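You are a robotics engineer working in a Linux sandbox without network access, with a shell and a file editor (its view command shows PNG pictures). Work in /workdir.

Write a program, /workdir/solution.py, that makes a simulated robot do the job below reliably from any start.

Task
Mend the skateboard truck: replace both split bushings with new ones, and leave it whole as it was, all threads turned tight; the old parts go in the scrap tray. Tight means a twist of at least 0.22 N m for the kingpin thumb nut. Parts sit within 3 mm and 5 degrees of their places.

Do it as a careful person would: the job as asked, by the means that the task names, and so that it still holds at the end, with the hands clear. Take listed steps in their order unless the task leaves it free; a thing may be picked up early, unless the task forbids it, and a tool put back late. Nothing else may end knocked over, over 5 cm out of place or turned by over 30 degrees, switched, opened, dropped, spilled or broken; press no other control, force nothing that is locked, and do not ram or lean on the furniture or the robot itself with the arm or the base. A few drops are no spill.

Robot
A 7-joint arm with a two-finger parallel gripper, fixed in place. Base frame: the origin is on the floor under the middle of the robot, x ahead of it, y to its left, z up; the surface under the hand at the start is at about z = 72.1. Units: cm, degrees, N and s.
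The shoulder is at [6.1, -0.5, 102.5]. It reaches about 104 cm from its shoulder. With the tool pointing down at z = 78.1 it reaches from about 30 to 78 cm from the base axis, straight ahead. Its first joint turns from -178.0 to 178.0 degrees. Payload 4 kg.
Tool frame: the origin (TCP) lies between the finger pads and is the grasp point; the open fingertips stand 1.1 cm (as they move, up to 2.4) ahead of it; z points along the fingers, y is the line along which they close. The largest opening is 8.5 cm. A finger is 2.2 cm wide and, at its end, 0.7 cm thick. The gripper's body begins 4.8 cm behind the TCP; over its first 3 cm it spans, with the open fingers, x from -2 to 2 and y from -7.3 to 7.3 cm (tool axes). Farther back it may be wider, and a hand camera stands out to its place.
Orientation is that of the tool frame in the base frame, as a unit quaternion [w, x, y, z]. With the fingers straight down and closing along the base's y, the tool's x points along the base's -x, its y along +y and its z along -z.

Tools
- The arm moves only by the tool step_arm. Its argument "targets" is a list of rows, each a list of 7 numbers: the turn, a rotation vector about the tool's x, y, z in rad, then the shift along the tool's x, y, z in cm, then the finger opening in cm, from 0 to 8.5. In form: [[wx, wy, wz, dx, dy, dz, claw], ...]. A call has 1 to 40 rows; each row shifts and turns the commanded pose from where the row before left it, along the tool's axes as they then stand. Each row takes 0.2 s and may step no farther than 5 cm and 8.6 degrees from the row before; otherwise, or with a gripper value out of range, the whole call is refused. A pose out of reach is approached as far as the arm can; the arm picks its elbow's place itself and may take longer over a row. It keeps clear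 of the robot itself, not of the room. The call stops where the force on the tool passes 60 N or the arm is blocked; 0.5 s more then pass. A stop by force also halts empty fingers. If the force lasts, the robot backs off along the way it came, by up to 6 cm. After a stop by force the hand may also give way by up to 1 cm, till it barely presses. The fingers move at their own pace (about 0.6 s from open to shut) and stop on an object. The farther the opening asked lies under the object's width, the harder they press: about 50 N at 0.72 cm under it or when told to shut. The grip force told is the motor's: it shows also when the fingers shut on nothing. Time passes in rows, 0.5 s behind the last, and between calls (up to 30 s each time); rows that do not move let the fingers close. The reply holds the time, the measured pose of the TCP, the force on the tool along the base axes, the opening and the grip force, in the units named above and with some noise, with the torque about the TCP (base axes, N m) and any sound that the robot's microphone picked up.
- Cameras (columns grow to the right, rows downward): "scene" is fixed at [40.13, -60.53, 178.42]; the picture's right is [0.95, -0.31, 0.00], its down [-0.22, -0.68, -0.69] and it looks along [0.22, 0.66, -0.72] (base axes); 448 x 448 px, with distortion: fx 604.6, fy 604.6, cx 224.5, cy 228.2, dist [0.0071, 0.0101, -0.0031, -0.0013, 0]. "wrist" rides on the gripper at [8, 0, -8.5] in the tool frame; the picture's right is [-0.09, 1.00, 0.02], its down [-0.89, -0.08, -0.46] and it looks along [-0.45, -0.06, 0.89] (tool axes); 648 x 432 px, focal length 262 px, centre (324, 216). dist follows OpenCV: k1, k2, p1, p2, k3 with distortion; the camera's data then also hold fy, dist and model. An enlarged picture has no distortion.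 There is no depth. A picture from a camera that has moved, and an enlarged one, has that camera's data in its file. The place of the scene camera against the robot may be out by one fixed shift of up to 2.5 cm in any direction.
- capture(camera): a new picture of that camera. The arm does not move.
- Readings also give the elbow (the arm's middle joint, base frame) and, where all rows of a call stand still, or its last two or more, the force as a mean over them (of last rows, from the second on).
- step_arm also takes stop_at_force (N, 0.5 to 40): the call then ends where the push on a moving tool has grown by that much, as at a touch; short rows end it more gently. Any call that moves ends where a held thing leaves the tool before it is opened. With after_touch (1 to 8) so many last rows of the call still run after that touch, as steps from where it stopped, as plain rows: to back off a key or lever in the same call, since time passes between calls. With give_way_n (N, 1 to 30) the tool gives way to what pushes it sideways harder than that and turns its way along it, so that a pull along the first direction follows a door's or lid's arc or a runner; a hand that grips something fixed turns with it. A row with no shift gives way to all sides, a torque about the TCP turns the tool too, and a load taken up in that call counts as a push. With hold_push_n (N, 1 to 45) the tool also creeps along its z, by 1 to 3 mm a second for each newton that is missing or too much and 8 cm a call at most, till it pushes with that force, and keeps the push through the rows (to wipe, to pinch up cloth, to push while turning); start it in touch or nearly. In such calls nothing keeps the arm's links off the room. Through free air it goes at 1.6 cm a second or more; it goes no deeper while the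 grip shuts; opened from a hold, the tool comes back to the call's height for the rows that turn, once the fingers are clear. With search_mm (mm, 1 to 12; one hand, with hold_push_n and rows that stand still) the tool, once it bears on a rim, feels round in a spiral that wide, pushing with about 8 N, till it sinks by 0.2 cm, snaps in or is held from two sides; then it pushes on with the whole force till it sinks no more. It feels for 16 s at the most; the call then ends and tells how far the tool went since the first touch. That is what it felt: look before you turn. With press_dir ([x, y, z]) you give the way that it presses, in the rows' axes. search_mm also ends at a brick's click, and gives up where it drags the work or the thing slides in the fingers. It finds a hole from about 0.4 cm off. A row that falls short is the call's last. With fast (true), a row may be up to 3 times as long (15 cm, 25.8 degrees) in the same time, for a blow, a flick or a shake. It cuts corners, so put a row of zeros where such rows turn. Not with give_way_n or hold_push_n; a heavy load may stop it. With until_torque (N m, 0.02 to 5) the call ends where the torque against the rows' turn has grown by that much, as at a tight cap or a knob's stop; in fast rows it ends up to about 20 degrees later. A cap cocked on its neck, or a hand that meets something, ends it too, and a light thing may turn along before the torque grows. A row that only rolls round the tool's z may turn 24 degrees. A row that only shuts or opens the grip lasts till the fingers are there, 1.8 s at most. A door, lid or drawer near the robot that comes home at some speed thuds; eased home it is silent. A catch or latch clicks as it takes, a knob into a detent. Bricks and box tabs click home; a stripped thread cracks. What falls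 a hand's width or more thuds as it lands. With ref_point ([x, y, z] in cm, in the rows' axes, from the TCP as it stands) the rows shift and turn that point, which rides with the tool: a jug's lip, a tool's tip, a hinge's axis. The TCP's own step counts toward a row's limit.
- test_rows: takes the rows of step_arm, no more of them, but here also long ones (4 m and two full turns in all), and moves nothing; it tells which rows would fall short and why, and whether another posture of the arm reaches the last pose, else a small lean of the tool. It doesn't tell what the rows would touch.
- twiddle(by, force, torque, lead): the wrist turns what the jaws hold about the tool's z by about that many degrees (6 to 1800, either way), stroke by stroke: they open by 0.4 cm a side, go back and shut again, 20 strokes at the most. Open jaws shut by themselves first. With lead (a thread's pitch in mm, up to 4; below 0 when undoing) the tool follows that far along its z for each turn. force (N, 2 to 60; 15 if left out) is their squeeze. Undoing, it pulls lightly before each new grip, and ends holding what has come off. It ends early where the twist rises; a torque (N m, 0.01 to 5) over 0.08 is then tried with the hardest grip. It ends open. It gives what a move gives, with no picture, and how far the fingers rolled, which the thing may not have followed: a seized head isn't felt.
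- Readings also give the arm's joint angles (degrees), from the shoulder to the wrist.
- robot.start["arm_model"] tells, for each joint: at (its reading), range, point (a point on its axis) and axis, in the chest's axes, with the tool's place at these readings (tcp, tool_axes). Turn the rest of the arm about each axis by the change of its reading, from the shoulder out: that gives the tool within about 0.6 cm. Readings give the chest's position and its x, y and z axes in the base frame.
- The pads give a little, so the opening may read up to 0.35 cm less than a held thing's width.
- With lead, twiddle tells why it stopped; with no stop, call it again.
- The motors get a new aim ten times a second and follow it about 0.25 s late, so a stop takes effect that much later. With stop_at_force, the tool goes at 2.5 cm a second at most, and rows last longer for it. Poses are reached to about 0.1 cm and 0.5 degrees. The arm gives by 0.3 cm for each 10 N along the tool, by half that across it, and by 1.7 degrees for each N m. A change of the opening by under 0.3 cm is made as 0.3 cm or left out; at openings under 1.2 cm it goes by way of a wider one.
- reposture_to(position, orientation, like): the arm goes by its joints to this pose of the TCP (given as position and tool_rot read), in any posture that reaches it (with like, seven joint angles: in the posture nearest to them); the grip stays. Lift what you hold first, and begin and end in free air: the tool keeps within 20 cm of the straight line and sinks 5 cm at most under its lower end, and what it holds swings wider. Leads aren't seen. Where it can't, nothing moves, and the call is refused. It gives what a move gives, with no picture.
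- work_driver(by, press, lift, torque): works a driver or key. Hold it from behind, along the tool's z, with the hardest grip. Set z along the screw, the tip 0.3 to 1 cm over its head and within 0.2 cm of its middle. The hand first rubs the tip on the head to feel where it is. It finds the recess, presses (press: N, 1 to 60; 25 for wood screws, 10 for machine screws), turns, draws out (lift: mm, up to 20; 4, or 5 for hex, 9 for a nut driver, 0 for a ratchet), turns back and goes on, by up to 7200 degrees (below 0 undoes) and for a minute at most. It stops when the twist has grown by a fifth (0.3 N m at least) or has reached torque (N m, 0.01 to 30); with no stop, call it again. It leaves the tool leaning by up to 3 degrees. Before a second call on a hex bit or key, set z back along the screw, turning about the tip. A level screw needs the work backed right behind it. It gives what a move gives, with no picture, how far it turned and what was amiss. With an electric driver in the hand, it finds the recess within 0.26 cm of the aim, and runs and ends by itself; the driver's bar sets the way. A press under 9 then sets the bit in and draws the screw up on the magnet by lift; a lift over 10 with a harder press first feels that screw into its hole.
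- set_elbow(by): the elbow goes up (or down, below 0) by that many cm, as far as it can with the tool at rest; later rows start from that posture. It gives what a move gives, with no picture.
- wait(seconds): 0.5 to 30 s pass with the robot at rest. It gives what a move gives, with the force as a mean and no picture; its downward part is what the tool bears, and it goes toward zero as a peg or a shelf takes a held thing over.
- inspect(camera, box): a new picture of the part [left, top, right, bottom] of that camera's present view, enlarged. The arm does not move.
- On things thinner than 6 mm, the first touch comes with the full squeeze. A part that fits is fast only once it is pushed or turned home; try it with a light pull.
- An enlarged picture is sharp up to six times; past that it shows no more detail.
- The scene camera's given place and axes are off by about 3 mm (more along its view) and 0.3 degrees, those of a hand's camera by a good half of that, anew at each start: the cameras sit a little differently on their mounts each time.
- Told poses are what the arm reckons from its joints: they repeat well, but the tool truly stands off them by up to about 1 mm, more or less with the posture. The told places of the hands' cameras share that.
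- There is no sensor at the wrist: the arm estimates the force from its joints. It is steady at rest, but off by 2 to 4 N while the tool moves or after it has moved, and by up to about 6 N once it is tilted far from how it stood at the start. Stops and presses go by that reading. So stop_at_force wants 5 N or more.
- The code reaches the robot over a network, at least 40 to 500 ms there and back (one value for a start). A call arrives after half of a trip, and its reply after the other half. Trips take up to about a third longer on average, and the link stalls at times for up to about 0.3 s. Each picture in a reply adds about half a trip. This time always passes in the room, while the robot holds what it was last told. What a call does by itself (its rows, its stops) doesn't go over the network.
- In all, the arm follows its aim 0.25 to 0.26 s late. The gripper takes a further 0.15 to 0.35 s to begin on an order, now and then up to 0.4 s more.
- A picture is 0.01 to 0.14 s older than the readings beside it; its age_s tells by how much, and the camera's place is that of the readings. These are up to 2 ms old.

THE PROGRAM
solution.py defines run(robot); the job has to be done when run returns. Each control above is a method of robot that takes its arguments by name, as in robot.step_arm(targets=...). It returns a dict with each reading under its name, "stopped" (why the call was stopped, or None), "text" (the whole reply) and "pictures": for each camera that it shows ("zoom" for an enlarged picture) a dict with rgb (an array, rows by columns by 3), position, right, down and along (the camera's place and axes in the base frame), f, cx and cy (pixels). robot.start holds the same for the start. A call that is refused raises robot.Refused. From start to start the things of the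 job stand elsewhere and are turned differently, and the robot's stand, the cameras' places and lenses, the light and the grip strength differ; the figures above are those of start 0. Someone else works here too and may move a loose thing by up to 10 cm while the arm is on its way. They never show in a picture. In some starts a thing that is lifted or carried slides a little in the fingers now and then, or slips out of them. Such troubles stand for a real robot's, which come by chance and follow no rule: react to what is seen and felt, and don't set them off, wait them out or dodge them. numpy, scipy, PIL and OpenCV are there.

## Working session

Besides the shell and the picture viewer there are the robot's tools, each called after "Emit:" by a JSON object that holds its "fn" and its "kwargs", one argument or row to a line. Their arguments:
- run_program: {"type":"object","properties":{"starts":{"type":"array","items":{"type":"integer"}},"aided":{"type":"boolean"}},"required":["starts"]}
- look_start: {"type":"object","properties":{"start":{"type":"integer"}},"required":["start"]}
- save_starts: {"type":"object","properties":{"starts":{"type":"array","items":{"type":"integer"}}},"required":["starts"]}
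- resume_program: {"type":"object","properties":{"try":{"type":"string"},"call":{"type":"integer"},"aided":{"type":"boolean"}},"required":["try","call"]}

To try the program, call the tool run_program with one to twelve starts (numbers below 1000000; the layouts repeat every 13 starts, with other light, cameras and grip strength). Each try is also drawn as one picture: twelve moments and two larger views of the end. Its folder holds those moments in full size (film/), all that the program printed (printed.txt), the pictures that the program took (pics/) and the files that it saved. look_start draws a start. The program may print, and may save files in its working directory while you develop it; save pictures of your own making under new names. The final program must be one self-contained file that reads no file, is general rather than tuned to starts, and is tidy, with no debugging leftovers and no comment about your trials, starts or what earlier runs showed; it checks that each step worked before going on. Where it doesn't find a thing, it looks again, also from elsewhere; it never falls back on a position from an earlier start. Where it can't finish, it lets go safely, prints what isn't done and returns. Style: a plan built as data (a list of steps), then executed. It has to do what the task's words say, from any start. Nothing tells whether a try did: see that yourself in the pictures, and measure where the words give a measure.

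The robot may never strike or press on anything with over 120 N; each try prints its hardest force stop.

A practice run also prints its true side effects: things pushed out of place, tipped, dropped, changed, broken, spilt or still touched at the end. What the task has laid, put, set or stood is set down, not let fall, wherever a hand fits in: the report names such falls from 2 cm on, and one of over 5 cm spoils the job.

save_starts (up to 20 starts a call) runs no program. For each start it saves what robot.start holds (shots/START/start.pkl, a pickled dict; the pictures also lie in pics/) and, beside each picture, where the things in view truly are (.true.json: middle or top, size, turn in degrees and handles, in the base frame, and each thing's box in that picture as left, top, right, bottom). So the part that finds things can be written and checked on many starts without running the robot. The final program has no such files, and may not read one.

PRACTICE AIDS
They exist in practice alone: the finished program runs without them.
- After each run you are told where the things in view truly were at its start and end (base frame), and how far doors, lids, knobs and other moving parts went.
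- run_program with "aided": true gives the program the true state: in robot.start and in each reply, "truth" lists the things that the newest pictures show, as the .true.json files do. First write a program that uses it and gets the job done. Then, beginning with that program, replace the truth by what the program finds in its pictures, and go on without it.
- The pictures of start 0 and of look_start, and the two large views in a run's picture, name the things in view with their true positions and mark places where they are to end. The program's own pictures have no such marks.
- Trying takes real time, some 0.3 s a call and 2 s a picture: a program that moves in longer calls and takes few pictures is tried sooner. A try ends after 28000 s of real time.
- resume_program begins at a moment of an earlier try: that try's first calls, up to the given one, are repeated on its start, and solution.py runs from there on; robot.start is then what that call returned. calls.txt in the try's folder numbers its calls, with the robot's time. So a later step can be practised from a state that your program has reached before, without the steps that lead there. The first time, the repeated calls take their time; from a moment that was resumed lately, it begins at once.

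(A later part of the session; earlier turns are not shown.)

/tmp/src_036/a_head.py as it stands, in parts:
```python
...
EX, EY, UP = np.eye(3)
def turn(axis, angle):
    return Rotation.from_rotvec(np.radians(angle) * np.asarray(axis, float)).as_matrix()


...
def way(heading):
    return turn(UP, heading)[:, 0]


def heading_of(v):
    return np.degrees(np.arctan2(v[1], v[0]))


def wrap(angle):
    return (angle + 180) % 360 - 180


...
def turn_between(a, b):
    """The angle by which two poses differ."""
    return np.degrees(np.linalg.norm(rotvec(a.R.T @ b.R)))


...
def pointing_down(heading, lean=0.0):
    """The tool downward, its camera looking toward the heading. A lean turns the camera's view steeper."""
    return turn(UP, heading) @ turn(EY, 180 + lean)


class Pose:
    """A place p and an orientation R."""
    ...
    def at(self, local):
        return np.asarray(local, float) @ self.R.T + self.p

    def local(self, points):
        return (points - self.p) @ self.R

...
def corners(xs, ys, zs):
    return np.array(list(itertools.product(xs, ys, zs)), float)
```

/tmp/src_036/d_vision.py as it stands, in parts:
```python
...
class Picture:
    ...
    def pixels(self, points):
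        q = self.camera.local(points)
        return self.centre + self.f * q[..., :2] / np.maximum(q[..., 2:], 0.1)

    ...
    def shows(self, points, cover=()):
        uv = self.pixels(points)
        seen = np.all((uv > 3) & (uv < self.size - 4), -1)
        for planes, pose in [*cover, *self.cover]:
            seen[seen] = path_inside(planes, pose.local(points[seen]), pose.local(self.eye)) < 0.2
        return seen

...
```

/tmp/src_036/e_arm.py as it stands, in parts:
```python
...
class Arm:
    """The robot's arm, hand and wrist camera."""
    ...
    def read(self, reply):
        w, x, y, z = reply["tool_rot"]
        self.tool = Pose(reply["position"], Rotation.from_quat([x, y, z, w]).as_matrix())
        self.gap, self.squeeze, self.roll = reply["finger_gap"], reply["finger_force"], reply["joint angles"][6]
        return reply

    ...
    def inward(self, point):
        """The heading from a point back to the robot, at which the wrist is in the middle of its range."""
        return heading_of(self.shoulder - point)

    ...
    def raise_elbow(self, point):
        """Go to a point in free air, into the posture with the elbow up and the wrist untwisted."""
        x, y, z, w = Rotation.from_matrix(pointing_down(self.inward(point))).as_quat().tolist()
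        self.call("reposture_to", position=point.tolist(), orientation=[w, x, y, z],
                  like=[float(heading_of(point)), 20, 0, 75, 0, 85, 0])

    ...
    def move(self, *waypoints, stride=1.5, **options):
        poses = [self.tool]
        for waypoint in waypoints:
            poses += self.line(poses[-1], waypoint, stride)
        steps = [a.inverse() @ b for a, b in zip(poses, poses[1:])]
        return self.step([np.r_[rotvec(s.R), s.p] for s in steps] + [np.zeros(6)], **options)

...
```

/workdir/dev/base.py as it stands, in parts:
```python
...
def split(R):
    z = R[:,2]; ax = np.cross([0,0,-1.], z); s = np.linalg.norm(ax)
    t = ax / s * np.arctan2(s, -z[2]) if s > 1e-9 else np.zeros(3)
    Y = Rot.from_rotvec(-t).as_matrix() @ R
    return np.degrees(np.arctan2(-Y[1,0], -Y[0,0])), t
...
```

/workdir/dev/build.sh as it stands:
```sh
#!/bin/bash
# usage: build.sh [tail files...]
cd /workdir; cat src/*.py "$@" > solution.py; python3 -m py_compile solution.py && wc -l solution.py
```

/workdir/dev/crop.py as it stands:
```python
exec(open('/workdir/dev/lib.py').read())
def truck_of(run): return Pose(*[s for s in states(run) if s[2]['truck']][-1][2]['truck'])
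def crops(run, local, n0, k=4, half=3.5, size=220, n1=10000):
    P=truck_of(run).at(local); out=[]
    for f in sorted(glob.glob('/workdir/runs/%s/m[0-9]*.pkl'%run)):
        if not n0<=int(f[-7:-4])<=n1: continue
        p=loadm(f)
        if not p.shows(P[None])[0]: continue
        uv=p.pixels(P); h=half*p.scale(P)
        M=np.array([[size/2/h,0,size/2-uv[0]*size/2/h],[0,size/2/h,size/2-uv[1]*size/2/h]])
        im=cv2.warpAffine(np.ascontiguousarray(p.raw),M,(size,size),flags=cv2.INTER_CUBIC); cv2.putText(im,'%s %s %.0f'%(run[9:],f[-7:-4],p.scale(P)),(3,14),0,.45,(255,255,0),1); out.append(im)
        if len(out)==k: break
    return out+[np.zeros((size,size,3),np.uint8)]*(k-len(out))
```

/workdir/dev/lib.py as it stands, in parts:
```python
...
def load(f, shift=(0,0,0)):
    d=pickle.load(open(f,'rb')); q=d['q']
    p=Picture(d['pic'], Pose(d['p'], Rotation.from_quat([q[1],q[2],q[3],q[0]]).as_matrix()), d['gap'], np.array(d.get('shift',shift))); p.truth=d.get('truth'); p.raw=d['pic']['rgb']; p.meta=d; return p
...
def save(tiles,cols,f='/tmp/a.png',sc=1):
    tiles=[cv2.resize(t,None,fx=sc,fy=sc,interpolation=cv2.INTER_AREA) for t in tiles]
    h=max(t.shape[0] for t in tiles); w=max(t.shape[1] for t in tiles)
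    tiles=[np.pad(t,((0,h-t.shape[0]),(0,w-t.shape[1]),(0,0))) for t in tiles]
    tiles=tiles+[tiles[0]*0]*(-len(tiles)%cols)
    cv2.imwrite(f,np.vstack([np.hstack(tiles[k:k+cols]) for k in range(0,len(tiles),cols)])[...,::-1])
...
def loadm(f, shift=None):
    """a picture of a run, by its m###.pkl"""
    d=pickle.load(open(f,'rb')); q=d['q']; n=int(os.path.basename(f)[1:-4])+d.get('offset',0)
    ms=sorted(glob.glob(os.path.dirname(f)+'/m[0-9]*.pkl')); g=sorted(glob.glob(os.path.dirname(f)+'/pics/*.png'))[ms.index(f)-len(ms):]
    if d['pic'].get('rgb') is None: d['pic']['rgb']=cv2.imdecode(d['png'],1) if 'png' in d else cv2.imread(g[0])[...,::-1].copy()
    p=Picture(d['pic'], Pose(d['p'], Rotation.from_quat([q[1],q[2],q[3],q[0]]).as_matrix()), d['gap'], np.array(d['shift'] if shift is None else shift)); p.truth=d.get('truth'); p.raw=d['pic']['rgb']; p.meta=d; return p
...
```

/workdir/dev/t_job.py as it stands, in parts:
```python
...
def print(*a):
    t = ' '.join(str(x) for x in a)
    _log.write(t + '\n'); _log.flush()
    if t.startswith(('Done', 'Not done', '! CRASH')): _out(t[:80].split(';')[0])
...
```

Emit:
{"fn": "run_program", "kwargs": {
  "starts": [400,401,402,403,404,405,406,407,408,409,410,411]
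}}

```text
start 400: the program ran to its end; ended at 605 s after 203 calls; force stops 0; side effects: none; picture: runs/036_start400/film.png
truly, at the start (base frame, cm): barrel bushing middle [58.1, 33.8, 74.0], turned -15.0 degrees; wheeled truck hanger middle [71.9, 10.9, 83.5], turned -84.0 degrees; barrel bushing middle [54.4, 26.2, 74.0], turned -9.0 degrees; kingpin thumb nut middle [72.2, 8.7, 85.7], turned 100.0 degrees; split bushing middle [72.2, 8.7, 83.8], turned -84.0 degrees; scrap tray inside top [77.1, 34.0, 73.3], turned -68.0 degrees
truly, at the end (base frame, cm): barrel bushing middle [85.7, 6.9, 73.6], turned 23.0 degrees; wheeled truck hanger middle [71.9, 10.8, 83.5], turned -84.0 degrees; kingpin thumb nut middle [53.7, -15.4, 73.8], turned -169.0 degrees; split bushing middle [75.4, 33.4, 74.0], turned 27.0 degrees; split bushing middle [78.7, 35.1, 74.0], turned 26.0 degrees; scrap tray inside top [77.3, 34.1, 73.3], turned -68.0 degrees; spares tray middle [57.6, 28.9, 73.5], turned -115.0 degrees; truck leaflet middle [96.7, 6.0, 86.1], turned -85.0 degrees; scrap tray middle [77.3, 34.1, 74.4], turned -68.0 degrees
Setback (fit the new upper bushing): stopped in row 2: the held thing left the tool; the commanded pose is now the measured one
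Setback (fit the new upper bushing): the hand cannot get at it
Setback (fit the new upper bushing): the hand cannot get at it
Setback (fit the new upper bushing): the hand cannot get at it
Setback (fit the new upper bushing): the hand cannot get at it
Setback (fit the new upper bushing): the hand cannot get at it
Not done: fit the new upper bushing; set the thumb nut on the thread; turn the thumb nut tight; check on the scrap tray; check on the upper split bushing; check on the lower split bushing; see that the upper split bushing lies in the tray; see that the lower split bushing lies in the tray; slide the scrap tray back if it was shifted; check on the spares tray; slide the spares tray back if it was shifted; take the hand away

start 401: the program ran to its end; ended at 803 s after 217 calls; force stops 0; side effects: none; picture: runs/036_start401/film.png
truly, at the start (base frame, cm): barrel bushing middle [58.1, 18.6, 72.8], turned 32.0 degrees; wheeled truck hanger middle [65.4, -7.8, 82.3], turned -85.0 degrees; barrel bushing middle [62.9, 15.8, 72.8], turned 76.0 degrees; kingpin thumb nut middle [65.6, -10.0, 84.5], turned -175.0 degrees; split bushing middle [65.6, -10.0, 82.6], turned -85.0 degrees; scrap tray inside top [77.0, 18.2, 72.1], turned -119.0 degrees
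truly, at the end (base frame, cm): wheeled truck hanger middle [65.5, -7.9, 82.3], turned -85.0 degrees; barrel bushing middle [65.7, -10.0, 82.6], turned -24.0 degrees; kingpin thumb nut middle [65.6, -10.0, 84.3], turned -144.0 degrees; split bushing middle [79.1, 20.0, 72.8], turned 15.0 degrees; split bushing middle [76.2, 17.7, 72.8], turned 15.0 degrees; scrap tray inside top [77.1, 18.2, 72.1], turned -119.0 degrees; spares tray middle [61.3, 16.7, 72.3], turned -71.0 degrees; truck leaflet middle [93.0, -13.6, 84.9], turned -81.0 degrees
Setback (lift off the hanger and lay it aside): the arm fell short
Done: both bushings are replaced, the nut is tight and the old ones lie in the scrap tray.

start 402: the program ran to its end; ended at 873 s after 213 calls; force stops 0; side effects: none; picture: runs/036_start402/film.png
truly, at the start (base frame, cm): barrel bushing middle [26.3, 57.1, 72.8], turned 117.0 degrees; wheeled truck hanger middle [50.1, 50.9, 82.3], turned -50.0 degrees; barrel bushing middle [31.9, 53.3, 72.8], turned 86.0 degrees; kingpin thumb nut middle [51.6, 49.3, 84.3], turned -50.0 degrees; split bushing middle [51.6, 49.3, 80.6], turned -50.0 degrees; split bushing middle [51.6, 49.3, 82.6], turned -50.0 degrees; scrap tray inside top [41.3, 74.3, 72.1], turned -53.0 degrees
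truly, at the end (base frame, cm): barrel bushing middle [51.6, 49.2, 82.6], turned 29.0 degrees; wheeled truck hanger middle [50.1, 51.0, 82.3], turned -50.0 degrees; kingpin thumb nut middle [51.6, 49.3, 84.3], turned -33.0 degrees; split bushing middle [39.8, 73.9, 72.8], turned 66.0 degrees; split bushing middle [42.3, 76.4, 72.8], turned 65.0 degrees; scrap tray inside top [41.4, 74.4, 72.1], turned -53.0 degrees; spares tray middle [29.9, 56.8, 72.3], turned -39.0 degrees; scrap tray middle [41.4, 74.4, 73.2], turned -53.0 degrees
Done: both bushings are replaced, the nut is tight and the old ones lie in the scrap tray.

start 403: the program ran to its end; ended at 970 s after 217 calls; force stops 0; side effects: none; picture: runs/036_start403/film.png
truly, at the start (base frame, cm): barrel bushing middle [58.9, 24.2, 73.2], turned 16.0 degrees; wheeled truck hanger middle [73.2, 5.1, 82.7], turned -91.0 degrees; barrel bushing middle [57.0, 19.6, 73.2], turned -124.0 degrees; kingpin thumb nut middle [73.1, 2.9, 84.7], turned -91.0 degrees; split bushing middle [73.1, 2.9, 83.1], turned -91.0 degrees; scrap tray inside top [80.8, 26.8, 72.5], turned -75.0 degrees; spares tray middle [58.2, 20.1, 72.7], turned -93.0 degrees
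truly, at the end (base frame, cm): wheeled truck hanger middle [73.2, 5.1, 82.7], turned -91.0 degrees; barrel bushing middle [73.2, 2.9, 83.1], turned 130.0 degrees; kingpin thumb nut middle [73.1, 2.9, 84.7], turned -64.0 degrees; split bushing middle [78.9, 26.3, 73.2], turned 21.0 degrees; split bushing middle [83.0, 27.6, 73.2], turned 18.0 degrees; scrap tray inside top [80.9, 26.9, 72.5], turned -75.0 degrees; spares tray middle [58.2, 20.1, 72.7], turned -93.0 degrees; scrap tray middle [80.9, 26.9, 73.6], turned -75.0 degrees
Done: both bushings are replaced, the nut is tight and the old ones lie in the scrap tray.

start 404: the program ran to its end; ended at 841 s after 211 calls; force stops 0; side effects: none; picture: runs/036_start404/film.png
truly, at the start (base frame, cm): barrel bushing middle [24.2, 61.7, 72.6], turned 2.0 degrees; wheeled truck hanger middle [50.7, 43.5, 82.1], turned -52.0 degrees; barrel bushing middle [24.3, 55.4, 72.6], turned 55.0 degrees; kingpin thumb nut middle [52.0, 41.8, 84.4], turned -150.0 degrees; split bushing middle [52.0, 41.8, 80.5], turned -52.0 degrees; split bushing middle [52.0, 41.8, 82.5], turned -52.0 degrees; scrap tray inside top [37.2, 68.3, 71.9], turned -38.0 degrees
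truly, at the end (base frame, cm): wheeled truck hanger middle [50.7, 43.6, 82.1], turned -51.0 degrees; barrel bushing middle [52.1, 41.8, 82.5], turned -26.0 degrees; kingpin thumb nut middle [52.0, 41.8, 84.1], turned -129.0 degrees; split bushing middle [37.0, 66.7, 72.6], turned 66.0 degrees; split bushing middle [38.0, 70.3, 72.6], turned 65.0 degrees; scrap tray inside top [37.2, 68.3, 71.9], turned -38.0 degrees; spares tray middle [25.2, 58.2, 72.1], turned -66.0 degrees; truck leaflet middle [63.3, 67.5, 84.8], turned -50.0 degrees
Done: both bushings are replaced, the nut is tight and the old ones lie in the scrap tray.

start 405: the program ran to its end; ended at 866 s after 210 calls; force stops 0; side effects: none; picture: runs/036_start405/film.png
truly, at the start (base frame, cm): barrel bushing middle [54.7, 20.1, 72.6], turned -16.0 degrees; wheeled truck hanger middle [71.5, -0.4, 82.1], turned -92.0 degrees; barrel bushing middle [60.3, 12.1, 72.6], turned 99.0 degrees; kingpin thumb nut middle [71.4, -2.6, 84.1], turned -92.0 degrees; split bushing middle [71.4, -2.6, 82.4], turned -92.0 degrees; scrap tray inside top [77.9, 25.5, 71.9], turned -101.0 degrees
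truly, at the end (base frame, cm): barrel bushing middle [71.5, -2.6, 82.4], turned -63.0 degrees; wheeled truck hanger middle [71.6, -0.4, 82.1], turned -92.0 degrees; kingpin thumb nut middle [71.4, -2.6, 84.1], turned 98.0 degrees; split bushing middle [76.4, 25.9, 72.6], turned 19.0 degrees; split bushing middle [79.8, 26.1, 72.6], turned 18.0 degrees; scrap tray inside top [77.9, 25.5, 71.9], turned -101.0 degrees; spares tray middle [58.4, 17.0, 72.1], turned -46.0 degrees; truck leaflet middle [96.9, 3.9, 84.7], turned -92.0 degrees
Done: both bushings are replaced, the nut is tight and the old ones lie in the scrap tray.

start 406: the program ran to its end; ended at 922 s after 251 calls; force stops 0; side effects: none; picture: runs/036_start406/film.png
truly, at the start (base frame, cm): barrel bushing middle [59.5, 25.8, 73.2], turned -173.0 degrees; wheeled truck hanger middle [69.3, 1.1, 82.7], turned -92.0 degrees; barrel bushing middle [55.0, 21.2, 73.2], turned -12.0 degrees; kingpin thumb nut middle [69.2, -1.1, 84.9], turned 168.0 degrees; split bushing middle [69.2, -1.1, 83.1], turned -92.0 degrees; scrap tray inside top [82.8, 25.9, 72.5], turned -89.0 degrees; spares tray middle [59.0, 24.0, 72.7], turned -137.0 degrees
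truly, at the end (base frame, cm): wheeled truck hanger middle [69.3, 1.1, 82.7], turned -91.0 degrees; kingpin thumb nut middle [69.2, -1.1, 84.8], turned -168.0 degrees; split bushing middle [81.5, 26.4, 73.2], turned 17.0 degrees; split bushing middle [84.7, 26.6, 73.2], turned 21.0 degrees; scrap tray inside top [82.8, 25.9, 72.5], turned -89.0 degrees; spares tray middle [59.0, 24.0, 72.7], turned -137.0 degrees; truck leaflet middle [91.8, -6.5, 85.4], turned -93.0 degrees
Done: both bushings are replaced, the nut is tight and the old ones lie in the scrap tray.

start 407: the program ran to its end; ended at 797 s after 222 calls; force stops 0; side effects: none; picture: runs/036_start407/film.png
truly, at the start (base frame, cm): barrel bushing middle [69.2, -6.9, 73.1], turned 162.0 degrees; wheeled truck hanger middle [61.0, -30.7, 82.6], turned -134.0 degrees; barrel bushing middle [68.0, -11.7, 73.1], turned -3.0 degrees; kingpin thumb nut middle [59.5, -32.3, 84.9], turned 117.0 degrees; split bushing middle [59.5, -32.3, 81.0], turned -134.0 degrees; split bushing middle [59.5, -32.3, 83.0], turned -134.0 degrees; scrap tray inside top [80.9, -20.9, 72.4], turned -114.0 degrees
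truly, at the end (base frame, cm): wheeled truck hanger middle [61.1, -30.7, 82.6], turned -134.0 degrees; barrel bushing middle [59.5, -32.2, 83.0], turned -135.0 degrees; kingpin thumb nut middle [59.5, -32.3, 84.6], turned 114.0 degrees; split bushing middle [79.3, -21.3, 73.1], turned -15.0 degrees; split bushing middle [82.8, -21.1, 73.1], turned -14.0 degrees; scrap tray inside top [81.1, -21.0, 72.4], turned -114.0 degrees; spares tray middle [70.5, -10.0, 72.6], turned -98.0 degrees; scrap tray middle [81.1, -21.0, 73.5], turned -114.0 degrees
Done: both bushings are replaced, the nut is tight and the old ones lie in the scrap tray.

start 408: the program ran to its end; ended at 1546 s after 485 calls; force stops 0; side effects: none; picture: runs/036_start408/film.png
truly, at the start (base frame, cm): barrel bushing middle [55.1, 20.7, 73.2], turned -35.0 degrees; wheeled truck hanger middle [66.6, -2.3, 82.7], turned -97.0 degrees; barrel bushing middle [53.4, 12.0, 73.2], turned -82.0 degrees; kingpin thumb nut middle [66.4, -4.4, 84.7], turned -97.0 degrees; split bushing middle [66.4, -4.4, 81.0], turned -97.0 degrees; split bushing middle [66.4, -4.4, 83.0], turned -97.0 degrees; scrap tray inside top [75.4, 21.2, 72.5], turned -90.0 degrees; spares tray middle [54.7, 17.3, 72.7], turned -116.0 degrees
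truly, at the end (base frame, cm): barrel bushing middle [66.4, -4.5, 81.0], turned -146.0 degrees; wheeled truck hanger middle [66.6, -2.3, 82.7], turned -97.0 degrees; barrel bushing middle [66.4, -4.5, 83.0], turned 165.0 degrees; kingpin thumb nut middle [54.9, -17.6, 73.6], turned 76.0 degrees; split bushing middle [77.8, 22.2, 73.2], turned 19.0 degrees; split bushing middle [74.0, 21.7, 73.2], turned 18.0 degrees; scrap tray inside top [75.5, 21.3, 72.5], turned -90.0 degrees; spares tray middle [54.7, 17.3, 72.7], turned -116.0 degrees; scrap tray middle [75.5, 21.3, 73.6], turned -90.0 degrees; truck leaflet middle [93.6, -8.7, 85.3], turned -105.0 degrees
Setback (undo the thumb nut and lay it aside): stopped in row 9: the held thing left the tool; the commanded pose is now the measured one
Setback (set the thumb nut on the thread): stopped in row 13: the held thing left the tool; the commanded pose is now the measured one
Setback (set the thumb nut on the thread): the hand cannot get at it
Setback (set the thumb nut on the thread): the hand cannot get at it
Setback (set the thumb nut on the thread): the hand cannot get at it
Setback (set the thumb nut on the thread): the hand cannot get at it
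Setback (set the thumb nut on the thread): the hand cannot get at it
Not done: set the thumb nut on the thread; turn the thumb nut tight; check on the scrap tray; check on the upper split bushing; check on the lower split bushing; see that the upper split bushing lies in the tray; see that the lower split bushing lies in the tray; slide the scrap tray back if it was shifted; check on the spares tray; slide the spares tray back if it was shifted; take the hand away

start 409: the program ran to its end; ended at 1070 s after 265 calls; force stops 0; side effects: none; picture: runs/036_start409/film.png
truly, at the start (base frame, cm): barrel bushing middle [30.9, 56.8, 72.2], turned -59.0 degrees; wheeled truck hanger middle [50.2, 50.7, 81.7], turned -46.0 degrees; barrel bushing middle [35.4, 54.2, 72.2], turned 65.0 degrees; kingpin thumb nut middle [51.7, 49.1, 83.7], turned -46.0 degrees; split bushing middle [51.7, 49.1, 80.0], turned -46.0 degrees; split bushing middle [51.7, 49.1, 82.0], turned -46.0 degrees; scrap tray inside top [39.7, 74.1, 71.5], turned -40.0 degrees; spares tray middle [33.6, 57.7, 71.7], turned -44.0 degrees
truly, at the end (base frame, cm): wheeled truck hanger middle [50.3, 50.6, 81.7], turned -48.0 degrees; barrel bushing middle [51.8, 49.1, 82.0], turned 2.0 degrees; kingpin thumb nut middle [51.7, 49.1, 83.7], turned -23.0 degrees; split bushing middle [38.9, 71.8, 72.2], turned 67.0 degrees; split bushing middle [40.0, 75.4, 72.2], turned 69.0 degrees; scrap tray inside top [39.7, 74.3, 71.5], turned -40.0 degrees; spares tray middle [33.6, 57.7, 71.7], turned -44.0 degrees
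Done: both bushings are replaced, the nut is tight and the old ones lie in the scrap tray.

start 410: the program ran to its end; ended at 786 s after 212 calls; force stops 0; side effects: none; picture: runs/036_start410/film.png
truly, at the start (base frame, cm): barrel bushing middle [51.6, 25.1, 72.6], turned -38.0 degrees; wheeled truck hanger middle [64.0, -5.3, 82.1], turned -89.0 degrees; barrel bushing middle [53.1, 18.1, 72.6], turned 126.0 degrees; kingpin thumb nut middle [64.1, -7.5, 84.3], turned 51.0 degrees; split bushing middle [64.1, -7.5, 80.5], turned -89.0 degrees; split bushing middle [64.1, -7.5, 82.5], turned -89.0 degrees; scrap tray inside top [71.2, 16.5, 71.9], turned -94.0 degrees
truly, at the end (base frame, cm): wheeled truck hanger middle [64.0, -5.4, 82.1], turned -89.0 degrees; barrel bushing middle [64.1, -7.5, 82.5], turned 7.0 degrees; kingpin thumb nut middle [64.1, -7.5, 84.1], turned 125.0 degrees; split bushing middle [69.2, 14.2, 72.6], turned 14.0 degrees; split bushing middle [71.5, 17.1, 72.6], turned 16.0 degrees; scrap tray inside top [71.3, 16.5, 71.9], turned -94.0 degrees; spares tray middle [53.6, 23.0, 72.1], turned -72.0 degrees; scrap tray middle [71.3, 16.5, 73.0], turned -94.0 degrees; truck leaflet middle [89.6, -9.0, 84.8], turned -93.0 degrees
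Done: both bushings are replaced, the nut is tight and the old ones lie in the scrap tray.

start 411: the program ran to its end; ended at 864 s after 209 calls; force stops 0; side effects: none; picture: runs/036_start411/film.png
truly, at the start (base frame, cm): barrel bushing middle [61.9, 40.0, 73.9], turned -86.0 degrees; wheeled truck hanger middle [65.7, 7.9, 83.4], turned -92.0 degrees; barrel bushing middle [58.8, 34.4, 73.9], turned -119.0 degrees; kingpin thumb nut middle [65.6, 5.7, 85.4], turned 38.0 degrees; split bushing middle [65.6, 5.7, 81.7], turned -92.0 degrees; split bushing middle [65.6, 5.7, 83.7], turned -92.0 degrees; scrap tray inside top [72.7, 30.9, 73.2], turned -93.0 degrees
truly, at the end (base frame, cm): barrel bushing middle [65.6, 5.6, 81.7], turned -163.0 degrees; wheeled truck hanger middle [65.8, 7.9, 83.4], turned -92.0 degrees; barrel bushing middle [65.6, 5.6, 83.7], turned 120.0 degrees; kingpin thumb nut middle [65.6, 5.7, 85.4], turned 36.0 degrees; split bushing middle [74.4, 31.9, 73.9], turned 25.0 degrees; split bushing middle [70.9, 31.5, 73.9], turned 26.0 degrees; scrap tray inside top [72.7, 31.0, 73.2], turned -93.0 degrees; scrap tray middle [72.7, 31.0, 74.3], turned -93.0 degrees; spares tray middle [58.8, 39.1, 73.4], turned -115.0 degrees
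Done: both bushings are replaced, the nut is tight and the old ones lie in the scrap tray.
```

```bash
cd /workdir && python -c "
import cv2,numpy as np
ims=[cv2.imread('runs/036_start%d/film.png'%s)[600:,100:] for s in (400,408)]
cv2.imwrite('/tmp/a.png',np.vstack(ims))
"
```

```text
(no output)
```

View /tmp/a.png

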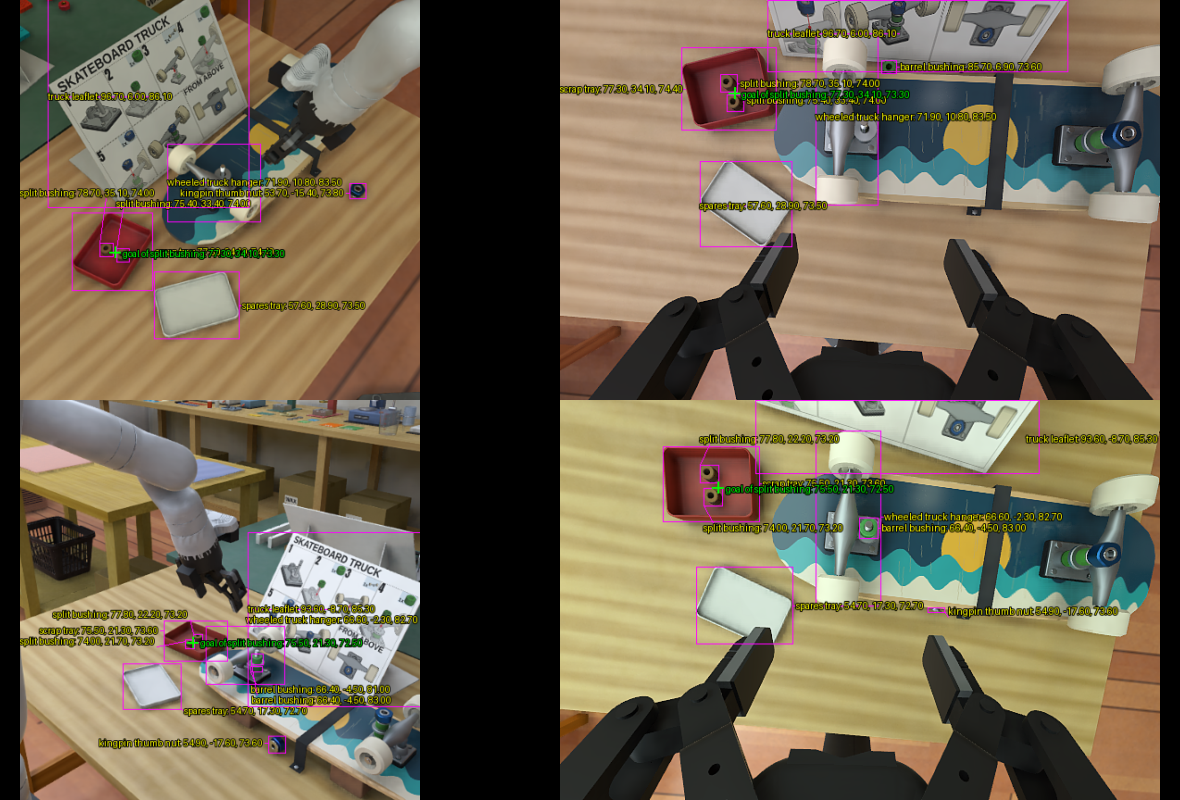

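```bash
cd /workdir && cat > /tmp/h.py <<'EOF'
exec(open('/workdir/dev/crop.py').read())
tiles=[]
for run in ('034_start21','034_start20'):
  T=truck_of(run); pics=[loadm(f) for f in sorted(glob.glob('/workdir/runs/%s/m[0-9]*.pkl'%run))[40::2]]
  for x0 in (-12,7):
    xs=np.arange(x0,x0+5,.05); zs=np.arange(-1.5,-5.5,-.05); X,Z=np.meshgrid(xs,zs); bins={}
    for p in pics:
        g=np.linalg.norm(np.dstack([cv2.Sobel(p.rgb,-1,1,0),cv2.Sobel(p.rgb,-1,0,1)]),axis=-1)/(p.rgb.mean(-1)+40); g=np.float32(g/(g+.6)); e=T.local(p.eye)
        for y in (-16,-14,-12,-10,-8,-6):
            if not p.shows(T.at(corners((x0,x0+2.5,x0+5),(y,),(-1.5,-5.5)))).all(): continue
            uv=np.float32(p.pixels(T.at(np.dstack([X,X*0+y,Z]))))
            bins.setdefault(round(np.degrees(np.arctan2(e[0]-x0-2.5,e[2]+3))/6),[]).append(cv2.remap(g,uv[...,0],uv[...,1],1))
    H=np.mean([np.median(v,0) for v in bins.values()],0); print(run,x0,sorted(6*k for k in bins))
    pk=(H==cv2.dilate(H,np.ones((9,5))))&(H>.6*H.max()); print([(round(x,2),round(z,2),round(float(h),2)) for x,z,h in zip(X[pk].tolist(),Z[pk].tolist(),H[pk])][:8])
    tiles.append(cv2.resize(np.dstack([np.uint8(255*H/H.max())]*3),None,fx=2.5,fy=2.5))
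save(tiles,4)
for n in range(13):
    f=glob.glob('/workdir/shots/%d/pics/*scene*.true.json'%n)+glob.glob('/workdir/shots/%d/pics/*wrist*.true.json'%n); J=[]
    for k in f:
        j=json.load(open(k)); J+= j if isinstance(j,list) else j.get('things',[])
    if n==0: print([t for t in J if 'leaflet' in t['name']][:1])
seen=set()
for run in sorted(glob.glob('/workdir/runs/03[34]_*')):
    n=int(run.split('start')[1])%13; T=truck_of(os.path.basename(run))
    if n in seen: continue
    for f in sorted(glob.glob(run+'/m[0-9]*.pkl')):
        t=[t for t in pickle.load(open(f,'rb'))['truth'] or [] if 'leaflet' in t['name']]
        if t:
            t=t[0]
            if not seen: print(t)
            seen.add(n); print(n,T.local(np.array(t['centre'])).round(1),round(wrap(t['yaw']+90-heading_of(T.R[:,0]))),'r',round(np.hypot(*T.p[:2])),end=' | '); break
EOF
python /tmp/h.py
```

```text
034_start21 -12 [-30, -6, 0, 6]
[(-8.85, -2.2, 0.51), (-10.0, -2.5, 0.57), (-10.0, -3.05, 0.51), (-8.9, -4.55, 0.35), (-8.9, -5.2, 0.38)]
034_start21 7 [-12, 0]
[(9.7, -1.5, 0.59), (8.9, -2.35, 0.84), (10.0, -2.6, 0.63)]
034_start20 -12 [-30, -12, 6, 12]
[(-9.8, -1.5, 0.4), (-9.9, -1.75, 0.41), (-9.7, -2.1, 0.43), (-8.85, -2.1, 0.52), (-10.0, -2.4, 0.54), (-10.05, -2.8, 0.59), (-9.8, -2.8, 0.37), (-9.85, -3.25, 0.44)]
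034_start20 7 [6]
[(9.0, -1.5, 0.83), (10.15, -1.6, 0.76), (8.95, -1.8, 0.83), (10.1, -2.1, 0.76), (8.9, -2.15, 0.83), (8.85, -2.45, 0.83), (10.05, -2.6, 0.75), (8.8, -2.8, 0.83)]
[]
{'name': 'truck leaflet', 'centre': [101.9, 14.5, 85.4], 'size': [42.0, 19.3, 26.5], 'yaw': -85.0, 'tilt': 0, 'foot_top_z': [72.1, 98.7]}
0 [28.5 12.2  5. ] 6 r 73 | 1 [24.8 13.2  5.1] 2 r 67 | 10 [24.1 -5.4  5. ] -1 r 73 | 12 [27.7 17.5  5. ] 6 r 71 | 3 [22.7 -4.8  5.1] -1 r 69 | 2 [25.1  7.7  5. ] 1 r 71 | 8 [26.2 -0.3  5.1] 0 r 66 | 4 [29.  18.7  5. ] -4 r 68 | 5 [27.5 -1.1  5.1] -9 r 67 | 6 [28.9 13.5  5.1] -6 r 71 | 7 [25.5 -1.7  5. ] -4 r 65 | 9 [28.3 10.4  5.1] -4 r 74 | 
```

View /tmp/a.png

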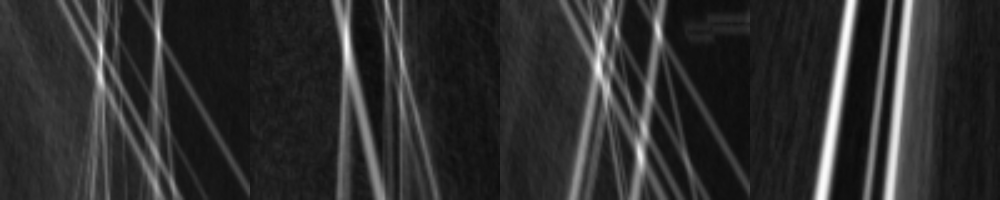

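```bash
cd /workdir && cat > dev/t_lean.py <<'EOF'
def run(robot):
    np.set_printoptions(precision=0, suppress=True, linewidth=200)
    arm = Arm(robot); print(np.array(robot.start['arm_model']['range'])[:, 1])
    arm.raise_elbow(np.array([48, -10, 110.]))
    J = lambda t: '%s e%.1f/%.0f' % (np.array(robot.wait(seconds=.5)['joint angles']).astype(int).tolist(), np.linalg.norm(arm.tool.p - t.p), turn_between(arm.tool, t))
    for r, lean, side, roll in ((54, 25, 0, 0), (54, 40, 0, 0), (54, 40, 15, 0), (54, 40, -30, 0), (52, 50, 15, 30), (56, 25, 30, -30)):
        p = r * way(-15) + 88 * UP
        home = Pose(p + 3 * UP, pointing_down(arm.inward(p)))
        t = Pose(p, turn(way(arm.inward(p)), side) @ pointing_down(arm.inward(p), lean) @ turn(UP, roll))
        try:
            arm.move(home); arm.move(t, stride=3); a = J(t); arm.move(home); print(r, lean, side, roll, a, 'back', J(home))
        except Setback as e: print(e)
EOF
dev/build.sh dev/t_lean.py
```

```text
1432 solution.py
```

Emit:
{"fn": "run_program", "kwargs": {
  "starts": [0],
  "aided": true
}}

```text
start 0: the program ran to its end; ended at 70 s after 31 calls; force stops 0; side effects: none; picture: runs/037_start0/film.png
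truly, at the start (base frame, cm): barrel bushing middle [58.9, 24.2, 73.2], turned 16.0 degrees; wheeled truck hanger middle [73.2, 5.1, 82.7], turned -91.0 degrees; barrel bushing middle [57.0, 19.6, 73.2], turned -124.0 degrees; kingpin thumb nut middle [73.1, 2.9, 84.7], turned -91.0 degrees; split bushing middle [73.1, 2.9, 83.1], turned -91.0 degrees; scrap tray inside top [80.8, 26.8, 72.5], turned -75.0 degrees; spares tray middle [58.2, 20.1, 72.7], turned -93.0 degrees
truly, at the end (base frame, cm): barrel bushing middle [58.9, 24.2, 73.2], turned 16.0 degrees; wheeled truck hanger middle [73.2, 5.1, 82.7], turned -91.0 degrees; barrel bushing middle [57.0, 19.6, 73.2], turned -124.0 degrees; kingpin thumb nut middle [73.1, 2.9, 84.7], turned -91.0 degrees; split bushing middle [73.1, 2.9, 83.1], turned -91.0 degrees; scrap tray inside top [80.8, 26.8, 72.5], turned -75.0 degrees; spares tray middle [58.2, 20.1, 72.7], turned -93.0 degrees
[175. 126. 175. 145. 175. 117. 175.]
54 25 0 0 [-17, 22, 0, 120, 0, 12, 0] e0.1/0 back [-17, 30, 0, 91, 0, 57, 0] e0.1/0
54 40 0 0 [-18, 23, -1, 134, 0, -17, 1] e0.1/1 back [-17, 30, 0, 91, 0, 57, 0] e0.1/1
54 40 15 0 [31, 32, 50, 135, 17, -18, -24] e0.1/0 back [-20, 31, -5, 90, 2, 58, -2] e0.1/0
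54 40 -30 0 [-82, 52, -64, 130, -26, -13, 43] e0.0/0 back [-18, 30, -2, 91, 1, 57, 0] e0.1/0
52 50 15 30 [-49, 59, -72, 145, 128, 86, -143] e0.1/0 back [-57, 57, -82, 93, 57, 82, -48] e0.0/0
56 25 30 -30 [-37, 53, -67, 113, 91, 83, -50] e0.1/0 back [-53, 58, -79, 85, 58, 83, -43] e0.1/0
```

```bash
cd /workdir && dev/build.sh
```

```text
1420 solution.py
```

```bash
cd /workdir && ls && ls src dev && wc -l src/*.py solution.py && diff -rq src /tmp/src_036; cat dev/build.sh
```

```text
__pycache__
data
dev
pics
runs
shots
solution.py
src
start0
dev:
base.py
build.sh
crop.py
ed.py
ends.py
fit_h.py
fit_n.py
hg.sh
lg.sh
lib.py
mont.py
ortho.py
plan_sim.py
replay.py
sb.sh
scrap_sim.py
scrap_sim2.py
t_collect.py
t_drop.py
t_job.py
t_lean.py
t_log.py
t_noise.py
t_probe.py
t_room.py
t_tray.py
t_x.py
v.py
vis.py
where.py

src:
a_head.py
b_shapes.py
c_parts.py
d_vision.py
e_arm.py
f_bench.py
g_job.py
h_plan.py
    97 src/a_head.py
    83 src/b_shapes.py
   171 src/c_parts.py
   195 src/d_vision.py
   126 src/e_arm.py
   304 src/f_bench.py
   364 src/g_job.py
    80 src/h_plan.py
  1420 solution.py
  2840 total
#!/bin/bash
# usage: build.sh [tail files...]
cd /workdir; cat src/*.py "$@" > solution.py; python3 -m py_compile solution.py && wc -l solution.py
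```

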